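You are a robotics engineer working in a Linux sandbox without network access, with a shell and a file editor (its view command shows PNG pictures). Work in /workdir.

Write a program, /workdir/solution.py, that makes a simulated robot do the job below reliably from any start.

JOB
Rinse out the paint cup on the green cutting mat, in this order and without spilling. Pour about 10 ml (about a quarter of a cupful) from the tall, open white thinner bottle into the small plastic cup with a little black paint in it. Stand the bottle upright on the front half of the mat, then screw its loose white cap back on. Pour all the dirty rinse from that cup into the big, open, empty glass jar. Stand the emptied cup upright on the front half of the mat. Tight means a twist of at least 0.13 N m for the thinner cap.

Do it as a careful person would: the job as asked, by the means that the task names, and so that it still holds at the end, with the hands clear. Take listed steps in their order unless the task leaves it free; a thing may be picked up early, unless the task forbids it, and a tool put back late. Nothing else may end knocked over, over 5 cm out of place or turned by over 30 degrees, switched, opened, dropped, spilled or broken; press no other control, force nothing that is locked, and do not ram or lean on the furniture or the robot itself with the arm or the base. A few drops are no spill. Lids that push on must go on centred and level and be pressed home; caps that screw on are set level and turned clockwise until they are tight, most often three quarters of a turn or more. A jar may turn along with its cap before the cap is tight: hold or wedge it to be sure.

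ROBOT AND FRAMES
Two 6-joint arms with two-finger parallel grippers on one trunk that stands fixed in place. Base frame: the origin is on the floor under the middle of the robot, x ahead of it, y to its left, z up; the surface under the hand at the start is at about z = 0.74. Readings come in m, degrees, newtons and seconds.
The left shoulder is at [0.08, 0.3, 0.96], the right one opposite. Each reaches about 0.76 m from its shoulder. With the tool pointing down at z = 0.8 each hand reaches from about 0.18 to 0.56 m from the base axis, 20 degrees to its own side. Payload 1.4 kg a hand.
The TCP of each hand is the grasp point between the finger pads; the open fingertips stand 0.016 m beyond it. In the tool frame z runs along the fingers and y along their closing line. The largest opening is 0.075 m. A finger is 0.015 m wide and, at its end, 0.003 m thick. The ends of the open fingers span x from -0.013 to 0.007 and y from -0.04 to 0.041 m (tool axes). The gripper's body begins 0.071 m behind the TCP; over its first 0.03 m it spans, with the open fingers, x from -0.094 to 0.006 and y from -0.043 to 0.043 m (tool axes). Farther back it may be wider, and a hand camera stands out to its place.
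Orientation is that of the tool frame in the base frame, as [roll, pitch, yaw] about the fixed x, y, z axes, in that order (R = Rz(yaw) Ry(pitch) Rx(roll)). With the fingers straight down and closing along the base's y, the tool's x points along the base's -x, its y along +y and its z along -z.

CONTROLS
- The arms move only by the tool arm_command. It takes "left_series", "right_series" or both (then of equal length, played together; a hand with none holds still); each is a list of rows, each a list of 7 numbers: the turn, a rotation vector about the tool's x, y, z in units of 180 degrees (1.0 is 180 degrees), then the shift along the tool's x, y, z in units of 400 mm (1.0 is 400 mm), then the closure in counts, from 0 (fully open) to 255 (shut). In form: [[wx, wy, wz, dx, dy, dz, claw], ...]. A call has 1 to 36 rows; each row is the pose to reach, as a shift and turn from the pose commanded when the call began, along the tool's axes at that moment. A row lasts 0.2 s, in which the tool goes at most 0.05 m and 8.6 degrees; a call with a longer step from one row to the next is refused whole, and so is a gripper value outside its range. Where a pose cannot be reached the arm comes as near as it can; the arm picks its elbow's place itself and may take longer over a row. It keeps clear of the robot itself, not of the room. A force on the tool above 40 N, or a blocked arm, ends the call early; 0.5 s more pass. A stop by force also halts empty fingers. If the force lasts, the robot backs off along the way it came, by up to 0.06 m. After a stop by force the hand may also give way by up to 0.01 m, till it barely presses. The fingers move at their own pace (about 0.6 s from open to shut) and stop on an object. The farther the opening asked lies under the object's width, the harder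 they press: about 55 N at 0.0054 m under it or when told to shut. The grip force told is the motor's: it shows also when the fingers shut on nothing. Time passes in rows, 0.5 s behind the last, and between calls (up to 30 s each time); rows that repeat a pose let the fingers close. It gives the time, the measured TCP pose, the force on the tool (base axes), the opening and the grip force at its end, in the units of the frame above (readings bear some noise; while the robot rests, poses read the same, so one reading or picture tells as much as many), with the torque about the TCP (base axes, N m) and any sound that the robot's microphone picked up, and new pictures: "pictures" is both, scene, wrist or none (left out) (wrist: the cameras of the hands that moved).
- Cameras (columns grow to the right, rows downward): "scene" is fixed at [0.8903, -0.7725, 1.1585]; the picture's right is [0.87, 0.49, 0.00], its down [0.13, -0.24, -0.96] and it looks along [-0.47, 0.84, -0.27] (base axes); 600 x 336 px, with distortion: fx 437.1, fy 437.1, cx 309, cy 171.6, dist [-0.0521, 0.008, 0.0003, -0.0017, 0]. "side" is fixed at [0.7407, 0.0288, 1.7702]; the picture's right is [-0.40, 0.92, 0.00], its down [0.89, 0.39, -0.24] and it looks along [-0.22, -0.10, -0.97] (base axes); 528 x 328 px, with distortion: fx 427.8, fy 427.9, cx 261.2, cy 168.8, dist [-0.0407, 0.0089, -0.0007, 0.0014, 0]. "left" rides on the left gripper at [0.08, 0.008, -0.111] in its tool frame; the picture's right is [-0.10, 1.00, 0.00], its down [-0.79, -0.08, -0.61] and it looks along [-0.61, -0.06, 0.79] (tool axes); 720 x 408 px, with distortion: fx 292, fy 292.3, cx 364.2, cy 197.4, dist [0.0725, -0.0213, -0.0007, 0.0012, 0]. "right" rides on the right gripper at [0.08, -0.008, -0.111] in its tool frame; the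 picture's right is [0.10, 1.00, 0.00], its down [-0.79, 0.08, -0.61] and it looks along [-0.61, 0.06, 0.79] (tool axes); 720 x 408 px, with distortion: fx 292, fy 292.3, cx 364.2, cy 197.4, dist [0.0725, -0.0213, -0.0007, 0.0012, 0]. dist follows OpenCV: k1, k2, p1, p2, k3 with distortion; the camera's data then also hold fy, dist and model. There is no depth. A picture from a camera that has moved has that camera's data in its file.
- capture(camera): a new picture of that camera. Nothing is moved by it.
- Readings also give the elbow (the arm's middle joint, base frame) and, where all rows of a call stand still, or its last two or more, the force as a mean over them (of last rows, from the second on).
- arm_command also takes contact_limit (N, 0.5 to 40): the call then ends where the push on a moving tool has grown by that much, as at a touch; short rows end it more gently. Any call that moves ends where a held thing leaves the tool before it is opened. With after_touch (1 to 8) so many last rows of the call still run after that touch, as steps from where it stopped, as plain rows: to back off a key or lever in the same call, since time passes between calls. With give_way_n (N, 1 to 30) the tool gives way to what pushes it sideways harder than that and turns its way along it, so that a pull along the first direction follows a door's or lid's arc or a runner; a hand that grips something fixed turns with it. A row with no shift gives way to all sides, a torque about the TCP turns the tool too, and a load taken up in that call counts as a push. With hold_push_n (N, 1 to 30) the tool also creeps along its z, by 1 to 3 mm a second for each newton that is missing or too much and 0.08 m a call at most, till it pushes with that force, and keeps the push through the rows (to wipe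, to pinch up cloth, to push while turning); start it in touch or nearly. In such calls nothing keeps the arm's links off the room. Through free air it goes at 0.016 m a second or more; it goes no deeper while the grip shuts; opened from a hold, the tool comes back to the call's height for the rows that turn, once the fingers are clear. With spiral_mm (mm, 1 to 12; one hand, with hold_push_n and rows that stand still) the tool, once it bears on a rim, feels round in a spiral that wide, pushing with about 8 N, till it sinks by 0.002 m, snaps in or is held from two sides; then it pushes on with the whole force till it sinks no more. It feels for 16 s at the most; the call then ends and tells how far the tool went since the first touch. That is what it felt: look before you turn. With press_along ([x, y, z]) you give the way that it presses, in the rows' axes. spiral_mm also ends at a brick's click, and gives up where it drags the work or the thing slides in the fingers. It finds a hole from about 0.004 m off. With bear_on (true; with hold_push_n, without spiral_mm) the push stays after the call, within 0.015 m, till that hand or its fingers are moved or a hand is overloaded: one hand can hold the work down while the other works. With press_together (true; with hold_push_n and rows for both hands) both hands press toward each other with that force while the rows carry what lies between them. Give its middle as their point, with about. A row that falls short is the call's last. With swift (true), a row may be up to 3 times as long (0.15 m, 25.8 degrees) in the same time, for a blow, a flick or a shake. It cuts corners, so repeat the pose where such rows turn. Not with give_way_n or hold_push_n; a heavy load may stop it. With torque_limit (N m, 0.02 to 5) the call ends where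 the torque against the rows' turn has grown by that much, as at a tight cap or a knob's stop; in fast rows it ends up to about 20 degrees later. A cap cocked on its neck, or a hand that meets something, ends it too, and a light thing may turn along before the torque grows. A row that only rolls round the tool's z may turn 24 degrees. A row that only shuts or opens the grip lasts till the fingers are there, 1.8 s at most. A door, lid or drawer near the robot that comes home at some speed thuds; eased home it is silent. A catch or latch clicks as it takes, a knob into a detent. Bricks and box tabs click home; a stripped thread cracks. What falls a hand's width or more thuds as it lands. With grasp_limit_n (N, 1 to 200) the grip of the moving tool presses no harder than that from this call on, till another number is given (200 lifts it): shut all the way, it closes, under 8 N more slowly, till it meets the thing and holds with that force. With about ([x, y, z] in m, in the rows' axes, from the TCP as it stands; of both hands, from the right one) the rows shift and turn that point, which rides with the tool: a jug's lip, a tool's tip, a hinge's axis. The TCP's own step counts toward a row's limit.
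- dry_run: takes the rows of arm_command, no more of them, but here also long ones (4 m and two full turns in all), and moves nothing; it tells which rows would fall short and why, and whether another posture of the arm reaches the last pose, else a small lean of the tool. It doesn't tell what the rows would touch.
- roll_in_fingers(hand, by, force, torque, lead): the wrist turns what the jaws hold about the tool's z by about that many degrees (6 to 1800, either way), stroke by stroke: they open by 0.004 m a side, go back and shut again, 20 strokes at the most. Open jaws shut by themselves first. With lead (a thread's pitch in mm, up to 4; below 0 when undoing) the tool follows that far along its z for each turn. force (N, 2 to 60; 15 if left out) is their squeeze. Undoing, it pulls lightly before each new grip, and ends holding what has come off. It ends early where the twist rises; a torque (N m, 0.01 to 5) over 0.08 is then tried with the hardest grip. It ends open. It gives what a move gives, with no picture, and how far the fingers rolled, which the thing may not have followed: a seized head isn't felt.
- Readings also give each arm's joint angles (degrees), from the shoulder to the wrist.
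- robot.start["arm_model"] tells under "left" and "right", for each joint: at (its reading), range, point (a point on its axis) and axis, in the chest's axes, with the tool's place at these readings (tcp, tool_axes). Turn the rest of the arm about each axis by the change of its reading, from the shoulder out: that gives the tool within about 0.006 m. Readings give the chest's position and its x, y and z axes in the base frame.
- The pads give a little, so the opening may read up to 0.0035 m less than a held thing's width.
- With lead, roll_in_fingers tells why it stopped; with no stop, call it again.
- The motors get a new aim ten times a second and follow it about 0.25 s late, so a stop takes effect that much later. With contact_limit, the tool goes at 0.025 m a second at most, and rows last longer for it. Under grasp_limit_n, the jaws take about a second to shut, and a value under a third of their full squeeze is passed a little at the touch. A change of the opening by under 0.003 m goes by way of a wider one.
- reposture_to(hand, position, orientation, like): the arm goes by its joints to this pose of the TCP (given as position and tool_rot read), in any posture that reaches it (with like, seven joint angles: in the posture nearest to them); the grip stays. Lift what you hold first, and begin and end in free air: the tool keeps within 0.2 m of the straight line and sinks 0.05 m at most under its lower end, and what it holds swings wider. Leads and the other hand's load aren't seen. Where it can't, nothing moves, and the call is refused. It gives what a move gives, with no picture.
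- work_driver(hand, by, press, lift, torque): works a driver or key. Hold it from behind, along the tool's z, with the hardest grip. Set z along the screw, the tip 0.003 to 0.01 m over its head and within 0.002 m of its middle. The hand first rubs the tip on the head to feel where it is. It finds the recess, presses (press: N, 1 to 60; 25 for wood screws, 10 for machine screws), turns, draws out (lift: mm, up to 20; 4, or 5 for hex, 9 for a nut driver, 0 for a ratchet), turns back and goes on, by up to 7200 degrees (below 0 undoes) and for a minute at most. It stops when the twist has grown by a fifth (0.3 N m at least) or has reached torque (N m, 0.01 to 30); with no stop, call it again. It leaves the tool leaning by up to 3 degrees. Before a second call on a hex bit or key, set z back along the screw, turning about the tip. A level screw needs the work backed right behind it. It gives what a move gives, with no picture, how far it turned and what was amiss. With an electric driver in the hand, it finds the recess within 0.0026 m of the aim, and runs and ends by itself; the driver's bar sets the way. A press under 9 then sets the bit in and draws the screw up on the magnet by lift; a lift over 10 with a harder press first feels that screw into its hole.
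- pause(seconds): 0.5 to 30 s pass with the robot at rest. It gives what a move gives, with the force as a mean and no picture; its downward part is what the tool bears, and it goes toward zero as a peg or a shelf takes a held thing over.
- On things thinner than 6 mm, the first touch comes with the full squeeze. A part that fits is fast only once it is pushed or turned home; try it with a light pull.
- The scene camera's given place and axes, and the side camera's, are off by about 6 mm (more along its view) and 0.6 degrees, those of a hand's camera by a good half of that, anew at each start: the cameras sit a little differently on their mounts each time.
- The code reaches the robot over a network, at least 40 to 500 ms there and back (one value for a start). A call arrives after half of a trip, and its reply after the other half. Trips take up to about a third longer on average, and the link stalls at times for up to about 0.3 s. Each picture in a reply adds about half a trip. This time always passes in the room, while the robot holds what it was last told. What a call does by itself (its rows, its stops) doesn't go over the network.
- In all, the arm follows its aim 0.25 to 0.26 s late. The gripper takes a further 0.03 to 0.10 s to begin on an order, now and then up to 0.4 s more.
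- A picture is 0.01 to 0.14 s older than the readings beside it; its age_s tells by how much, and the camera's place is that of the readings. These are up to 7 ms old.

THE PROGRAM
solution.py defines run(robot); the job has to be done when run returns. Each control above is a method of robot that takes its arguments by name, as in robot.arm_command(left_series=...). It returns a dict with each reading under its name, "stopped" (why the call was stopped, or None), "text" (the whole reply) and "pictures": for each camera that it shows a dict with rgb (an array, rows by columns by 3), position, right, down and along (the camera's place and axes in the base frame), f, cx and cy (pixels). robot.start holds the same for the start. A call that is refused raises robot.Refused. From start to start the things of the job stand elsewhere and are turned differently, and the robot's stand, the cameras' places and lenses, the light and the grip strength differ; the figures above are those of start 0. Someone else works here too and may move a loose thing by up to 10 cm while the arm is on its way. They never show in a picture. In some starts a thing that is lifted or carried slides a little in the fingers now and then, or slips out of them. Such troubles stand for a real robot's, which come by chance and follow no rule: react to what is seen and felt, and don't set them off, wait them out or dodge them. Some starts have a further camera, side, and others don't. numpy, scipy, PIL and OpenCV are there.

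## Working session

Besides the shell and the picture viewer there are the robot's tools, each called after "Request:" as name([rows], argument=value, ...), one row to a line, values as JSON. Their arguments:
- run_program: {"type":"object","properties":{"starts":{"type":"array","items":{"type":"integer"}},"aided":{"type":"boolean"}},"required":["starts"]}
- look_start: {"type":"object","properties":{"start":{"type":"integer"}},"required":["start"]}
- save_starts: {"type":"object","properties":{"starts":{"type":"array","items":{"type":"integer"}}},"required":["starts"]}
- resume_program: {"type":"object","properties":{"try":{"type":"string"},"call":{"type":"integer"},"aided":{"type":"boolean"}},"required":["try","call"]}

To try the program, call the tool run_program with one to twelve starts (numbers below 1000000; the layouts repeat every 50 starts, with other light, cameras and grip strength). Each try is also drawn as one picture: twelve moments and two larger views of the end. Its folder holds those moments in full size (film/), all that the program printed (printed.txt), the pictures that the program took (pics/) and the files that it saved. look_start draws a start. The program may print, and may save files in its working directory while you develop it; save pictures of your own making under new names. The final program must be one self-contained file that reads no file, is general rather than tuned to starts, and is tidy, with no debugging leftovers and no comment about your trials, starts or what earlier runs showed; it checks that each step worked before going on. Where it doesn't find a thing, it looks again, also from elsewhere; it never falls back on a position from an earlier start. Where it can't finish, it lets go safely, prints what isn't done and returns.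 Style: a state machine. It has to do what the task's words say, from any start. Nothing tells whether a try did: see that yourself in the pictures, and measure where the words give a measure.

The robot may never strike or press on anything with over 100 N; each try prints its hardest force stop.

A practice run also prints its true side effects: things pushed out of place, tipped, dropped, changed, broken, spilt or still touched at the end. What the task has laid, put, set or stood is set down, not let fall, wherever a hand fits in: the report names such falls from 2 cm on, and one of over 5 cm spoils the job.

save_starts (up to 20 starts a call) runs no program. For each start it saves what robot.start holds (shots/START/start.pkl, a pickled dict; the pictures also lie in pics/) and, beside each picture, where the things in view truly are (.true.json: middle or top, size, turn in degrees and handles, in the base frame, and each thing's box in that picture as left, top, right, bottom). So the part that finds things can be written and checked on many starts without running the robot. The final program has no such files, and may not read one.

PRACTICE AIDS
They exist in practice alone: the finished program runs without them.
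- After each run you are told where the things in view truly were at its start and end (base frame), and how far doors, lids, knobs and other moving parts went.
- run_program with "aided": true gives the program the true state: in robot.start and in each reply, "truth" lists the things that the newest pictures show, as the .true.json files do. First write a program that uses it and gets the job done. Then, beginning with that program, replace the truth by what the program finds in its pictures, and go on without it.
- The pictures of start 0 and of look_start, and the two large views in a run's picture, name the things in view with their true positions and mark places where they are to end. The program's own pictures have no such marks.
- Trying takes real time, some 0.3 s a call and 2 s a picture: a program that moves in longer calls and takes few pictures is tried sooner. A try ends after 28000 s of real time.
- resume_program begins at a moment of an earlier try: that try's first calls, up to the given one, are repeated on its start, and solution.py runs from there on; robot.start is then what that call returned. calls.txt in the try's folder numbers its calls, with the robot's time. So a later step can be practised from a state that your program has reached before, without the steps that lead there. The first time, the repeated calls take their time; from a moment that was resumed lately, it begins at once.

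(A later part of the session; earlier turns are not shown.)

```bash
cd /workdir; sed -n 1,420p src/f_job.py
```

```text
# --------------------------------------------------------------------------- skills

# A hand this high passes over anything that stands on the mat.
SAFE_HEIGHT = 0.26


class Hands:
    """What the robot can do on the bench: look, take, tilt and put down."""

    def __init__(self, robot):
        self.body = Body(robot)
        self.bench = Bench()
        self.pour = None

    def carrier(self, name):
        return next((arm for arm in self.body.arms if arm.held == name), None)

    def space(self, arm):
        other = self.body.other(arm)
        balls = Space(self.bench, other, {}, None, other.held, other.grip).bulk(other.q[None], other.opening)
        return Space(self.bench, arm, self.bench.things, balls, arm.held, arm.grip)

    def travel(self, arm, goal, least_height=0.0):
        self.body.play({arm: arm.timed(self.space(arm).route(goal, least_height), 0.5 if arm.held else 1.0)})

    def park(self, arm, least_height=0.0):
        goal = rest_pose(arm, self.bench.middle)
        if distance(arm.tool[:3, 3], goal[:3, 3]) > 0.02:
            self.travel(arm, goal, least_height)

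    def settle(self, arm, goal, tolerance, away=0.008 * UP):
        """Ends near the goal. Joints stick, so each correction backs off and comes anew."""
        self.body.move(arm, goal, 0.2, rest=1)
        for _ in range(4):
            note("settle", (arm.tool - goal)[:3, 3] * 1000, np.degrees(twist_between(goal, arm.tool)[3:]))
            if distance(arm.tool[:3, 3], goal[:3, 3]) < tolerance:
                break
            self.body.follow(arm, through(arm.tool, shifted(goal, away), goal), 0.1, rest=1)

    def look(self, arm):
        view = self.body.look(arm)
        view.obstruct(*self.space(arm).other_balls)
        return view

    def lose(self, name):
        self.bench.doubted.add(name)
        raise Setback(f"the {name} is no longer where it stood")

    def check(self, arm):
        """Takes a view, and makes sure that nothing in it has been moved."""
        view = self.look(arm)
        for name in set(self.bench.vanished(view)) - self.bench.doubted:
            note("vanished", name, view=view, frame=self.bench.things[name])
            self.lose(name)
        return view

    def confirm(self, arm, name):
        """Makes sure that the thing still stands where it was seen, and refines its place.

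        Where its outline is faint, the other hand looks too.
        """
        view = self.check(arm)
        frame, sureness = recognise(view, name, self.bench.things[name])
        note("confirm", name, view.on_grid, sureness, (frame - self.bench.things[name])[:3, 3] * 1000, view=view, frame=frame)
        needed = 0.46 * 0.85 ** self.bench.false_alarms[name]
        if sureness < needed:
            second = self.check(self.body.other(arm))
            note("second", name, second.on_grid, recognise(second, name, self.bench.things[name])[1], view=second, frame=self.bench.things[name])
            if sureness + recognise(second, name, self.bench.things[name])[1] < 1.65 * needed:
                self.lose(name)
        if sureness > 0.38:
            self.bench.things[name] = standing(frame[:2, 3])
        return view

    def watch(self, arm, name, reach, elevation, heading):
        """Goes to look at a thing; after each false alarm, from another side."""
        heading += (0, 20, -20)[sum(self.bench.false_alarms.values()) % 3]
        target = transform(self.bench.things[name], SHAPES[name].height / 3 * UP)
        self.travel(arm, decided(plan_look(self.space(arm), target, name, reach, elevation, heading), f"see the {name}"))
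        return self.confirm(arm, name)

    def measure_grip(self, arm):
        """Finds how the held thing sits in the fingers now."""
        shape = SHAPES[arm.held]
        for _ in range(3):
            if not arm.still_holds:
                raise Setback(f"the {arm.held} has slipped out of the fingers")
            view, before = self.look(arm), arm.load
            pivot = inverse(arm.grip)[2, 3]
            fits = [fit_shape([view], shape, before, 0.0015, 0.003, 1.5, pivot)]
            fits += [fit_shape([view], shape, before @ standing((0, 0), -slide), 0.003, 0.004, 5, pivot)
                     for slide in np.arange(0, 0.2 * shape.height, 0.007)]
            frame, support = max(fits, key=lambda fit: fit[1] + 0.06 * (fit is fits[0]))
            note("grip", arm.held, support, arm.opening * 1000, twist_between(arm.grip, inverse(arm.tool) @ frame) * ([1000] * 3 + [57.3] * 3), np.array([f[1] for f in fits]), view=view, frame=frame)
            if support > 0.38:
                arm.grip = inverse(arm.tool) @ frame
                if distance(transform(before, pivot * UP), transform(frame, pivot * UP)) < 0.008:
                    break
            self.body.wait(arm, 4)
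        return view

    def grasp(self, reach, name, force):
        """Closes the fingers on a standing thing, looking on the way in that it is still there."""
        arm, shape = reach.arm, SHAPES[name]
        planned = self.bench.things[name][:3, 3]
        self.watch(arm, name, 0.26, 25 if shape is BOTTLE else 45, facing(reach.tool))
        self.travel(arm, reach.before)
        self.confirm(arm, name)
        arm.way_out = reach.before
        self.settle(arm, shifted(reach.tool, self.bench.things[name][:3, 3] - planned), 0.003 if shape is BOTTLE else 0.002,
                    0.15 * (reach.before - reach.tool)[:3, 3])
        self.confirm(arm, name)
        self.close_on(arm, name, force)

    def close_on(self, arm, name, force):
        self.body.set_grip(arm, 0, force)
        note("grasped", name, arm.opening * 1000)
        if not -0.009 < arm.opening - 2 * SHAPES[name].radius < 0.004:
            raise Setback(f"the fingers did not close on the {name}")

    def take(self, reach, name):
        arm = reach.arm
        self.grasp(reach, name, GRASPS[name].force)
        grip = inverse(arm.tool) @ self.bench.things.pop(name)
        off_centre = transform(grip, inverse(grip)[2, 3] * UP)[1]
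        arm.held, arm.grip, arm.width, arm.way_out = name, shifted(grip, (0, -off_centre, 0)), arm.opening, None
        arm.lift, arm.lift_point = WEIGHTS[name], transform(grip, SHAPES[name].height / 4 * UP)
        self.body.move(arm, shifted(arm.tool, CARRY_HEIGHT * UP), 0.2, rest=2)
        self.measure_grip(arm)
        self.check(self.body.other(arm))

    def tilting(self, arm, tilt, pace):
        """The timed path that brings the held vessel to this tilt of the pour."""
        now = tilt_of(arm.load)
        tilts = np.linspace(now, tilt, int(abs(tilt - now) / 5) + 2)[1:]
        path = arm.timed(arm.reach(self.pour.tools(tilts, arm.grip)), pace)
        gaps = self.space(arm).clearance(path, RECEIVERS[arm.held])
        note("tilting", tilt, gaps.min() * 1000)
        if gaps.min() < min(0.001, gaps[0] - 0.001):
            raise Setback(f"there is no room to tilt the {arm.held}")
        return path

    def tilt(self, arm, tilt, pace, **options):
        self.body.play({arm: self.tilting(arm, tilt, pace)}, **options)

    def right(self, arm):
        """Brings the held vessel upright: the way it was tilted or, if its grip no longer allows that, any free way."""
        if not succeeds(self.tilt, arm, 0, 0.6):
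            site = decided(plan_site(self.space(arm)), f"right the {arm.held}")
            self.travel(arm, shifted(site, 0.03 * UP) @ inverse(arm.grip))

    def splash(self, arm, tilt):
        """Tilts the bottle for a moment and back in one call, so that no delay can prolong the flow."""
        path, ready = self.tilting(arm, tilt, 0.5), arm.reach(self.pour.tools(READY_TILT, arm.grip))
        way_back = path[::-1] + np.linspace(0, ready[0] - path[0], len(path))
        self.body.play({arm: np.vstack([path, path[-1], path[-1], way_back])}, learn=0, rest=3)

    def let_go(self, arm):
        arm.held, arm.lift = None, 0.0
        if arm.claw:
            self.body.set_grip(arm, FULL_OPENING)
        way_out, arm.way_out = arm.way_out, None
        if way_out is not None:
            self.body.move(arm, way_out, 0.3)

    def put_down(self, arm, *prospects):
        """Stands the held thing where the later steps that the prospects plan have room."""
        body, name = self.body, arm.held
        self.check(body.other(arm))
        frame = decided(plan_site(self.space(arm), *prospects) or plan_site(self.space(arm)), f"stand the {name}")
        note("site", name, frame[:2, 3] * 1000)
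        self.travel(arm, shifted(frame, 0.03 * UP) @ inverse(arm.grip))
        self.measure_grip(arm)
        for height, pace, lift in ((0.008, 0.15, arm.lift), (-0.0015, 0.05, arm.lift), (-0.0025, 0.02, 0.0)):
            arm.lift = lift
            body.move(arm, shifted(frame, height * UP) @ inverse(arm.grip), pace, learn=0.5 * (height > 0))
            note("down", (arm.load - frame)[:3, 3] * 1000, tilt_of(arm.load))
        if arm.load[2, 3] > 0.012 or tilt_of(arm.load) > 8:
            raise Setback(f"the {name} does not come to stand on the mat")
        self.bench.things[name] = standing(arm.load[:2, 3])
        arm.way_out = backed_off(frame @ inverse(arm.grip), GRASPS[name])
        self.let_go(arm)
        self.confirm(arm, name)
        self.park(arm)


# --------------------------------------------------------------------------- the job

DOSE, LEAST_DOSE, LARGEST_SPLASH, DREGS = 10.0, 9.5, 1.6, 0.8  # ml
FIRST_TILT, LAST_TILT = 83, 90
HIGHEST_GRIP, STEEPEST_GRIP = 0.128, 32  # on the bottle
TIGHTENING_TORQUE = 0.2  # N m
TURNING_GRIP = 20  # N; with this squeeze the fingers slip before they could strip the thread
LEAST_CAP_TURN = 220
SHOULDER, WRIST = [1], [3, 4]
# Where the cap is slid to in search of the neck: to the side and ahead. Sight is least sure about the distance.
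SEARCH_PATTERN = 0.0011 * np.array([(aside, ahead) for aside in (0, 1, -1) for ahead in (-1, -2, -3, 0, 1, 2, 3)])
# Pairs of viewpoints for a survey: how far to the hand's own side it aims, how far it turns inward, its elevation.
VIEWPOINTS = (((0.13, 0, 48), (0.08, 40, 52)), ((0.18, -10, 58), (-0.05, 50, 46)), ((0.0, 20, 62), (-0.12, 35, 40)))


class Job(Hands):
    """The state machine. Each state is a method that returns the next state."""

    MOST_SETBACKS, MOST_STATES = 12, 100

    def __init__(self, robot):
        super().__init__(robot)
        self.paint, self.onset = None, FIRST_TILT
        self.poured = self.dose_checked = self.cap_on = self.cap_tight = self.emptied = self.inspected = False
        self.capping = None
        self.cap_turn = self.setbacks = 0

    def run(self):
        state = self.first_survey
        for _ in range(self.MOST_STATES):
            note("STATE", state.__name__, _time.process_time())
            try:
                state = state()
            except Setback as setback:
                print(f"{state.__name__}: {setback}")
                note("SETBACK", setback)
                self.setbacks += 1
                state = self.recover if self.setbacks <= self.MOST_SETBACKS else None
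            if state is None:
                break
        self.finish()

    def in_place(self, name):
        return name in self.bench.things and self.bench.on_front_half(self.bench.things[name][:3, 3])

    def next_step(self):
        if self.paint is None:
            return self.measure_paint
        if self.carrier("bottle"):
            return self.stand_bottle if self.poured else self.aim_bottle
        if self.carrier("cap"):
            return self.steady_bottle
        if self.carrier("cup"):
            return self.empty_cup if self.cap_tight and not self.emptied else self.stand_cup
        if not (self.poured and self.in_place("bottle")):
            return self.take_bottle
        if not self.dose_checked:
            return self.check_dose
        if not self.cap_tight:
            return self.steady_bottle if self.cap_on else self.take_cap
        return self.inspect if self.emptied and self.in_place("cup") else self.take_cup

    # Plans for the steps, with whichever arm suits, for things that stand as given.

    def by_either_arm(self, things, first, plan):
        arms = first, self.body.other(first)
        return first_choice(plan(Space(self.bench, arm, things), other) for arm, other in (arms, arms[::-1]))

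    def plan_filling(self, things):
        return self.by_either_arm(things, self.body.left, lambda space, other: plan_take_and_pour(space, "bottle", other))

    def plan_closing(self, things):
        return self.by_either_arm(things, self.body.right, plan_take_cap if "cap" in things else
                                  lambda space, other: first_choice(plan_capping(space, other, GRASPS["cap"].pitches)))

    def plan_emptying(self, things):
        return self.by_either_arm(without(things, "cap"), self.body.right,
                                  lambda space, other: plan_take_and_pour(space, "cup", other))

    def plan_shifting(self, things, name):
        return self.by_either_arm(things, self.body.left, lambda space, _: plan_grasp(space, name, GRASPS[name]))

    # The states.

    def first_survey(self):
        """Calibrates both arms on the mat's grid and finds the things."""
        body = self.body
        views = {name: View(picture) for name, picture in body.robot.start["pictures"].items()}
        for arm in body.arms:
            views[arm.side].attach(views[arm.side].pose @ inverse(arm.mount), arm.opening)
        succeeds(self.bench.find_mat, views.values())
        replies, views = [], []
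        for each in VIEWPOINTS[0]:
            goals = {arm: arm.solve(look_pose(arm, *self.viewpoint(arm, *each)))[0] for arm in body.arms}
            replies.append(body.play({arm: arm.timed(goal, 1) for arm, goal in goals.items()}, rest=1, pictures="wrist"))
        for arm in body.arms:
            arm.mount = fit_mount([reply["pictures"][arm.side] for reply in replies], arm.mount)
            for reply in replies:
                arm.read(reply)
                views.append(body.look(arm, reply["pictures"][arm.side]))
        self.take_stock(views)
        for arm in body.arms:
            self.park(arm)
        return self.next_step()

    def viewpoint(self, arm, aside, inward, elevation):
        side = np.sign(arm.points[0, 1])
        return self.bench.middle + (0, side * aside, 0), 0.42, elevation, -side * inward

    def take_stock(self, views):
        bench, views = self.bench, [view for view in views if view.on_grid]
        if len(views) < 2:
            raise Setback("the mat's grid is not seen")
        names = [name for name in SHAPES if not (self.carrier(name) or name == "cap" and self.cap_on)]
        hands_free = not any(arm.held for arm in self.body.arms)
        if not bench.things:
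            bench.find_mat(views)
        bench.take_stock(views, names)
        if hands_free:
            bench.map_clutter(views)
        note("things", *[x for k, v in self.bench.things.items() for x in (k, v[:2, 3] * 1000)], view=views, things=dict(bench.things), bounds=(bench.low, bench.high))
        for name in names:
            if name not in bench.things and name != "spare cup":
                raise Setback(f"the {name} is not seen")

    def recover(self):
        """Stops any flow, draws the empty hands back and rights what is still held."""
        arms = sorted(self.body.arms, key=lambda arm: -arm.tool[2, 3])
        for arm in arms:
            if self.carries_liquid(arm) and tilt_of(arm.load) > READY_TILT + 5:
                succeeds(self.tilt, arm, READY_TILT, 0.6)
        # An arm that is hindered tries again when the other has gone.
        for arm in [arm for arm in sorted(arms, key=self.carries_liquid) if not succeeds(self.stand_down, arm)]:
            self.stand_down(arm)
        return self.survey if self.setbacks < self.MOST_SETBACKS else None

    def carries_liquid(self, arm):
        return arm.still_holds and arm.held != "cap"

    def stand_down(self, arm):
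        if not arm.still_holds:
            self.let_go(arm)
        if not self.carries_liquid(arm):
            self.park(arm, SAFE_HEIGHT)
        elif self.pour and tilt_of(arm.load) > 15:
            self.right(arm)

    def survey(self):
        """Finds the things anew with the free hands; each survey looks from other places than the last."""
        views = []
        for arm in (arm for arm in self.body.arms if not arm.held):
            views.append(self.look(arm))
            centres, radii = self.space(arm).other_balls
            for each in VIEWPOINTS[(self.setbacks - 1) % len(VIEWPOINTS)]:
                target, *outlook = self.viewpoint(arm, *each)
                choice = plan_look(self.space(arm).beside((centres, radii + 0.04)), target, None, *outlook)
                if choice and succeeds(self.travel, arm, choice.value, SAFE_HEIGHT):
                    views.append(self.look(arm))
            self.park(arm, SAFE_HEIGHT)
        self.take_stock(views)
        return self.next_step()

    def look_into_cup(self):
        """The millilitres in the cup, seen from close by."""
        place = self.bench.things["cup"][:3, 3]
        arm = min(self.body.arms, key=lambda arm: distance(arm.points[0], place))
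        view = self.watch(arm, "cup", 0.2, 57, bearing(arm, place))
        self.park(arm)
        note("left", liquid_in(view, self.bench.things["cup"]), view=view, frame=self.bench.things["cup"])
        return liquid_in(view, self.bench.things["cup"]) or 0.0

    def check_paint_cup(self):
        """Makes sure that the cup is the one with the paint; gives the millilitres in it."""
        amount = self.look_into_cup()
        if amount < DREGS:
            self.bench.swap_cups()
            raise Setback("there is no paint in that cup")
        return amount

    def measure_paint(self):
        self.paint = self.check_paint_cup()
        return self.next_step()

    def take_bottle(self):
        plan = self.plan_shifting(self.bench.things, "bottle") if self.poured else self.plan_filling(self.bench.things)
        if not plan and not self.poured:
            return self.take_cup
        self.take(decided(plan, "take the bottle"), "bottle")
        return self.next_step()

    def aim_bottle(self):
        """Tilts the bottle over the cup, but not so far that it runs. If it has slid far, it is taken anew."""
        arm = self.carrier("bottle")
        hand = inverse(arm.grip)
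        firm = hand[2, 3] < HIGHEST_GRIP and tilt_of(hand) - 90 < STEEPEST_GRIP
        plan = firm and plan_pour(self.space(arm), self.body.other(arm))
        if not plan:
            return self.stand_bottle
        self.pour, self.onset = plan.value, max(FIRST_TILT, self.onset - 0.5)
        self.travel(arm, self.pour.tools(0, arm.grip)[0], arm.tool[2, 3] - arm.load[2, 3] + CARRY_HEIGHT)
        self.check(self.body.other(arm))
        for tilt in (35, READY_TILT):
            self.tilt(arm, tilt, 0.6)
            self.measure_grip(arm)
        return self.watch_cup

    def watch_cup(self):
        """The free hand goes where it sees into the cup, provided that the pour still suits the grip."""
        arm = self.carrier("bottle")
        watcher = self.body.other(arm)
        tools, rises = self.pour.course((READY_TILT, LAST_TILT), arm.grip)
        outlook = plan_watch(self.space(watcher), self.space(arm), self.pour, (54, 57, 49)[self.setbacks % 3])
        note("pour", self.pour.heading, wrapped(self.pour.spin + facing(inverse(arm.grip))), tilt_of(inverse(arm.grip)) - 90, rises[-1] * 1000, self.paint)
        room = self.space(arm).beside(None).room([tools], "cup")[0]
        if not outlook or rises[-1] > 1.3 * MOST_RISE or room < LEAST_ROOM / 2:
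            return self.right_bottle
        self.travel(watcher, outlook.value)
        return self.pour_thinner

    def thinner_in_cup(self, watcher):
        view = self.confirm(watcher, "cup")
        self.pour = self.pour._replace(place=self.bench.things["cup"][:3, 3])
        amount = liquid_in(view, self.bench.things["cup"])
        note("level", amount, tilt_of(self.body.other(watcher).load), view=view, frame=self.bench.things["cup"], bottle=self.body.other(watcher).load)
        if amount is None:
            raise Setback("the level in the cup is not seen")
        return max(0.0, amount - self.paint)

    def pour_thinner(self):
        """Pours splash by splash, sizing each by what the last one brought into the cup."""
        arm = self.carrier("bottle")
        watcher, grip = self.body.other(arm), arm.grip
        amount = at_first = self.thinner_in_cup(watcher)
        while amount < LEAST_DOSE:
```

```bash
cd /workdir; sed -n '421,$p' src/f_job.py
```

```text
            self.measure_grip(arm)
            if distance(grip[:3, 2], arm.grip[:3, 2]) > np.radians(2.5):
                return self.watch_cup
            # The flow grows with the square of the tilt beyond its onset, which rises as the bottle empties.
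            wanted = min(0.4 * (DOSE - amount), LARGEST_SPLASH)
            tilt = self.onset + 0.065 * amount + 0.5 * np.sqrt(wanted)
            if tilt > LAST_TILT:
                raise Setback("no thinner is seen running into the cup")
            note("splash", tilt, 0)
            self.splash(arm, tilt)
            gain = self.thinner_in_cup(watcher) - amount
            if gain < -2.5:
                raise Setback("the level in the cup is not clear")
            amount += gain
            self.onset += 0.1 * (wanted - gain) if amount > at_first + 1 else 0.3 * np.sqrt(wanted)
        self.poured = True
        return self.right_bottle

    def right_bottle(self):
        arm = self.carrier("bottle")
        self.park(self.body.other(arm))
        self.right(arm)
        self.measure_grip(arm)
        return self.next_step()

    def check_dose(self):
        self.poured = self.dose_checked = self.check_paint_cup() - self.paint > LEAST_DOSE - 1.3
        return self.next_step()

    def stand_bottle(self):
        unhindered = self.plan_emptying(self.bench.things)

        def can_be_closed(things):
            return self.plan_closing(things) or roundabout(self.plan_shifting(things, "cap"),
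                                                           self.plan_closing(without(things, "cap")))

        def leaves_cup_free(things):
            if plan := unhindered and self.plan_emptying(things):
                return Choice(AMPLE_ROOM - unhindered.merit + plan.merit, None)
            return roundabout(self.plan_shifting(things, "cup"))

        needs = {self.plan_filling: not self.poured,
                 self.plan_closing if self.cap_on else can_be_closed: self.poured and not self.cap_tight,
                 leaves_cup_free: self.poured and not self.emptied}
        self.put_down(self.carrier("bottle"), *(prospect for prospect, needed in needs.items() if needed))
        return self.next_step()

    def take_cap(self):
        things = self.bench.things
        plan = self.plan_closing(things)
        if not plan and self.plan_closing(without(things, "cap")):
            plan = self.plan_shifting(things, "cap")
        if not plan:
            return self.take_bottle
        self.take(plan.value, "cap")
        return self.next_step()

    def steady_bottle(self):
        """One hand goes over the neck, and the other holds the bottle so that it cannot turn."""
        things, arm = self.bench.things, self.carrier("cap")
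        if arm:
            pitch = tilt_of(inverse(arm.grip)) - 90
            plan = first_choice(plan_capping(Space(self.bench, arm, things), self.body.other(arm), [pitch]))
        else:
            plan = self.plan_closing(things)
        if not (plan and self.in_place("bottle")):
            return self.stand_cap if arm else self.take_bottle
        self.capping = arm, pitch, heading, hold = plan.value
        self.travel(arm, stroke_pose(things["bottle"][:3, 3], heading - STROKE, pitch, 0.045), CAP_HOVER + 0.03)
        self.grasp(hold, "bottle", STEADYING.force)
        self.find_neck()
        return self.tighten_cap if self.cap_on else self.set_cap_on

    def stand_cap(self):
        self.put_down(self.carrier("cap"), self.plan_closing)
        return self.next_step()

    def find_neck(self):
        arm, pitch, heading, _ = self.capping
        frame, views = self.bench.things["bottle"], []
        for turn in (STROKE, 0):
            self.body.move(arm, stroke_pose(frame[:3, 3], heading - turn, pitch, 0.033), 0.6)
            views.append(self.measure_grip(arm) if arm.held else self.look(arm))
        frame, _ = fit_shape(views, BOTTLE, frame, 0.003)
        shape, height, play = (CAP, (CAP_SET + CAP_HOME) / 2, 0.002) if self.cap_on else (NECK, 0, 0.0005)
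        found, support = fit_shape(views, shape, shifted(frame, height * UP), 0.0015, play)
        note("neck", support, (frame - self.bench.things["bottle"])[:3, 3] * 1000, (found - frame)[:3, 3] * 1000, [v.on_grid for v in views], view=views, frame=found)
        if support < 0.4:
            self.cap_on = False
            raise Setback("the top of the bottle does not look as it should")
        self.bench.things["bottle"] = standing(found[:2, 3])

    def steer_cap(self, arm, place):
        """Brings the held cap over the place by the wrist alone; ends early if it sinks over the neck."""
        for _ in range(6):
            miss = (place - arm.load[:3, 3])[:2]
            note("steer", miss * 1000, arm.load[2, 3] * 1000)
            if np.linalg.norm(miss) < 0.0004 or arm.load[2, 3] < CAP_CAUGHT:
                break
            self.body.inch(arm, WRIST, [0, 1], 0.8 * miss)

    def feel_for_neck(self, arm, neck):
        """Lowers the cap lightly; if it bears on the rim, slides it about. Tells whether it sank over the neck."""
        self.body.inch(arm, SHOULDER, [2], [-0.003])
        self.steer_cap(arm, neck)
        for _ in range(2):
            if arm.load[2, 3] > CAP_CAUGHT:
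                self.body.inch(arm, SHOULDER, [2], [CAP_CAUGHT - 0.001 - arm.load[2, 3]])
        for aside, ahead in SEARCH_PATTERN:
            if arm.load[2, 3] < CAP_CAUGHT:
                break
            self.steer_cap(arm, neck + about_z(facing(arm.tool)) @ (ahead, aside, 0))
        note("felt", (arm.load[:3, 3] - neck) * 1000)
        return arm.load[2, 3] < CAP_CAUGHT

    def set_cap_on(self):
        """Sets the cap level on the neck and starts it on its thread."""
        body, arm, heading = self.body, self.capping.arm, self.capping.heading
        neck = self.bench.things["bottle"][:3, 3]

        def tool(place, height, turn=0):
            release = inverse(arm.grip)
            return pose(about_z(heading - turn - facing(release)), [*place[:2], height]) @ release

        for _ in range(2):
            self.settle(arm, tool(neck, BOTTLE.height + 0.009), 0.003)
            if self.feel_for_neck(arm, neck):
                arm.lift = -3
                body.move(arm, tool(arm.load[:3, 3], CAP_SET - 0.001), 0.04, learn=0)
                self.measure_grip(arm)
                note("seat", (arm.load[:3, 3] - neck) * 1000, tilt_of(arm.load))
            if arm.load[2, 3] < CAP_SET + 0.003 and tilt_of(arm.load) < 7:
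                turns = [tool(neck, CAP_SET - 0.002, turn) for turn in range(0, STROKE + 1, 5)]
                self.cap_turn = 0
                if self.turn_cap(turns[1:]):
                    arm.lift = 0.0
                    body.move(arm, tool(neck, CAP_SET, STROKE), 0.1, learn=0)
                    self.cap_on, arm.held = True, None
                    return self.tighten_cap
                body.move(arm, turns[0], 0.5, learn=0)
            arm.lift = 0.0
            body.move(arm, shifted(arm.tool, (CAP_HOVER - arm.load[2, 3]) * UP), 0.15, learn=0)
            self.measure_grip(arm)
        raise Setback("the cap does not go onto the neck")

    def turn_cap(self, tools):
        """Turns the gripped cap through these tool poses; tells whether it went along freely."""
        arm = self.capping.arm
        start = arm.tool
        try:
            self.body.follow(arm, tools, 0.7, learn=0, torque_limit=TIGHTENING_TORQUE)
            return True
        except Stop as stop:
            note("stop", str(stop)[:17])
            if "torque" not in str(stop):
                raise
            return False
        finally:
            self.cap_turn = max(0, self.cap_turn - np.degrees(twist_between(start, arm.tool)[5]))
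            note("stroke", self.cap_turn, (transform(arm.tool, GRASPS["cap"].point) - self.bench.things["bottle"][:3, 3]) * 1000)

    def make_stroke(self, turns):
        """Takes a new grip of the cap and turns it; tells whether it went along freely."""
        arm, pitch, heading, _ = self.capping
        first, *others = (stroke_pose(self.bench.things["bottle"][:3, 3], heading - turn, pitch) for turn in turns)
        arm.way_out = shifted(first, 0.03 * UP)
        self.body.set_grip(arm, STROKE_OPENING)
        self.body.follow(arm, straight(arm.tool, first, GRASPS["cap"].point))
        self.settle(arm, first, 0.002)
        self.close_on(arm, "cap", TURNING_GRIP)
        return self.turn_cap(others)

    def tighten_cap(self):
        """Turns the cap stroke by stroke until it has withstood the tightening torque twice running."""
        arm, hold, free = self.capping.arm, self.capping.hold, []
        while free[-2:] != [False, False]:
            if len(free) > 12:
                raise Setback("the cap does not become tight")
            free.append(self.make_stroke(range(0, STROKE + 1, 5)))
        if self.cap_turn < LEAST_CAP_TURN:
            for _ in range(int(self.cap_turn / STROKE) + 2):
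                self.make_stroke(range(STROKE, -1, -5))
            raise Setback("the cap bound before it was home, and has been turned back")
        self.cap_tight = True
        for step in (self.let_go, self.park):
            step(arm)
            step(hold.arm)
        return self.next_step()

    def take_cup(self):
        if not self.emptied:
            self.check_paint_cup()
        plan = self.cap_tight and not self.emptied and self.plan_emptying(self.bench.things)
        self.take(decided(plan or self.plan_shifting(self.bench.things, "cup"), "take the cup"), "cup")
        return self.next_step()

    def empty_cup(self):
        arm = self.carrier("cup")
        plan = plan_pour(self.space(arm), self.body.other(arm))
        if not plan:
            return self.stand_cup
        self.pour = plan.value
        self.travel(arm, self.pour.tools(0, arm.grip)[0])
        self.measure_grip(arm)
        self.confirm(arm, "jar")
        self.pour = self.pour._replace(place=self.bench.things["jar"][:3, 3])
        for tilt, pace, rest in ((35, 0.5, 0), (FULL_TILTS[CUP], 0.6, 18)):
            self.tilt(arm, tilt, pace, rest=rest)
            self.measure_grip(arm)
        self.emptied = True
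        self.right(arm)
        return self.next_step()

    def stand_cup(self):
        arm = self.carrier("cup")
        prospects = [] if self.emptied else [self.plan_emptying if self.poured else self.plan_filling]
        self.put_down(arm, *prospects)
        return self.next_step()

    def inspect(self):
        """Looks that the cup is empty, and that all still stands where it was put."""
        self.emptied = self.look_into_cup() < DREGS
        for arm in self.body.arms:
            self.check(arm)
        self.inspected = self.emptied
        return None if self.inspected else self.take_cup

    def finish(self):
        """Puts down what is still held, draws the hands back and tells what is not done."""
        # Each arm gets a second turn, in case the other was in its way.
        for arm in 2 * sorted(self.body.arms, key=lambda arm: (arm.still_holds, -arm.tool[2, 3])):
            try:
                if arm.still_holds:
                    self.put_down(arm)
                self.let_go(arm)
                self.park(arm, SAFE_HEIGHT)
            except Setback as setback:
                print(f"The {arm.side} hand could not draw back: {setback}")
        steps = {"pouring the thinner": self.poured, "standing the bottle": self.poured and self.in_place("bottle"),
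                 "screwing the cap on": self.cap_tight, "emptying the cup": self.emptied,
                 "standing the cup": self.emptied and self.in_place("cup"), "the last check": self.inspected}
        undone = [step for step, done in steps.items() if not done]
        print("Not done: " + ", ".join(undone) if undone else "All steps are done.")
```

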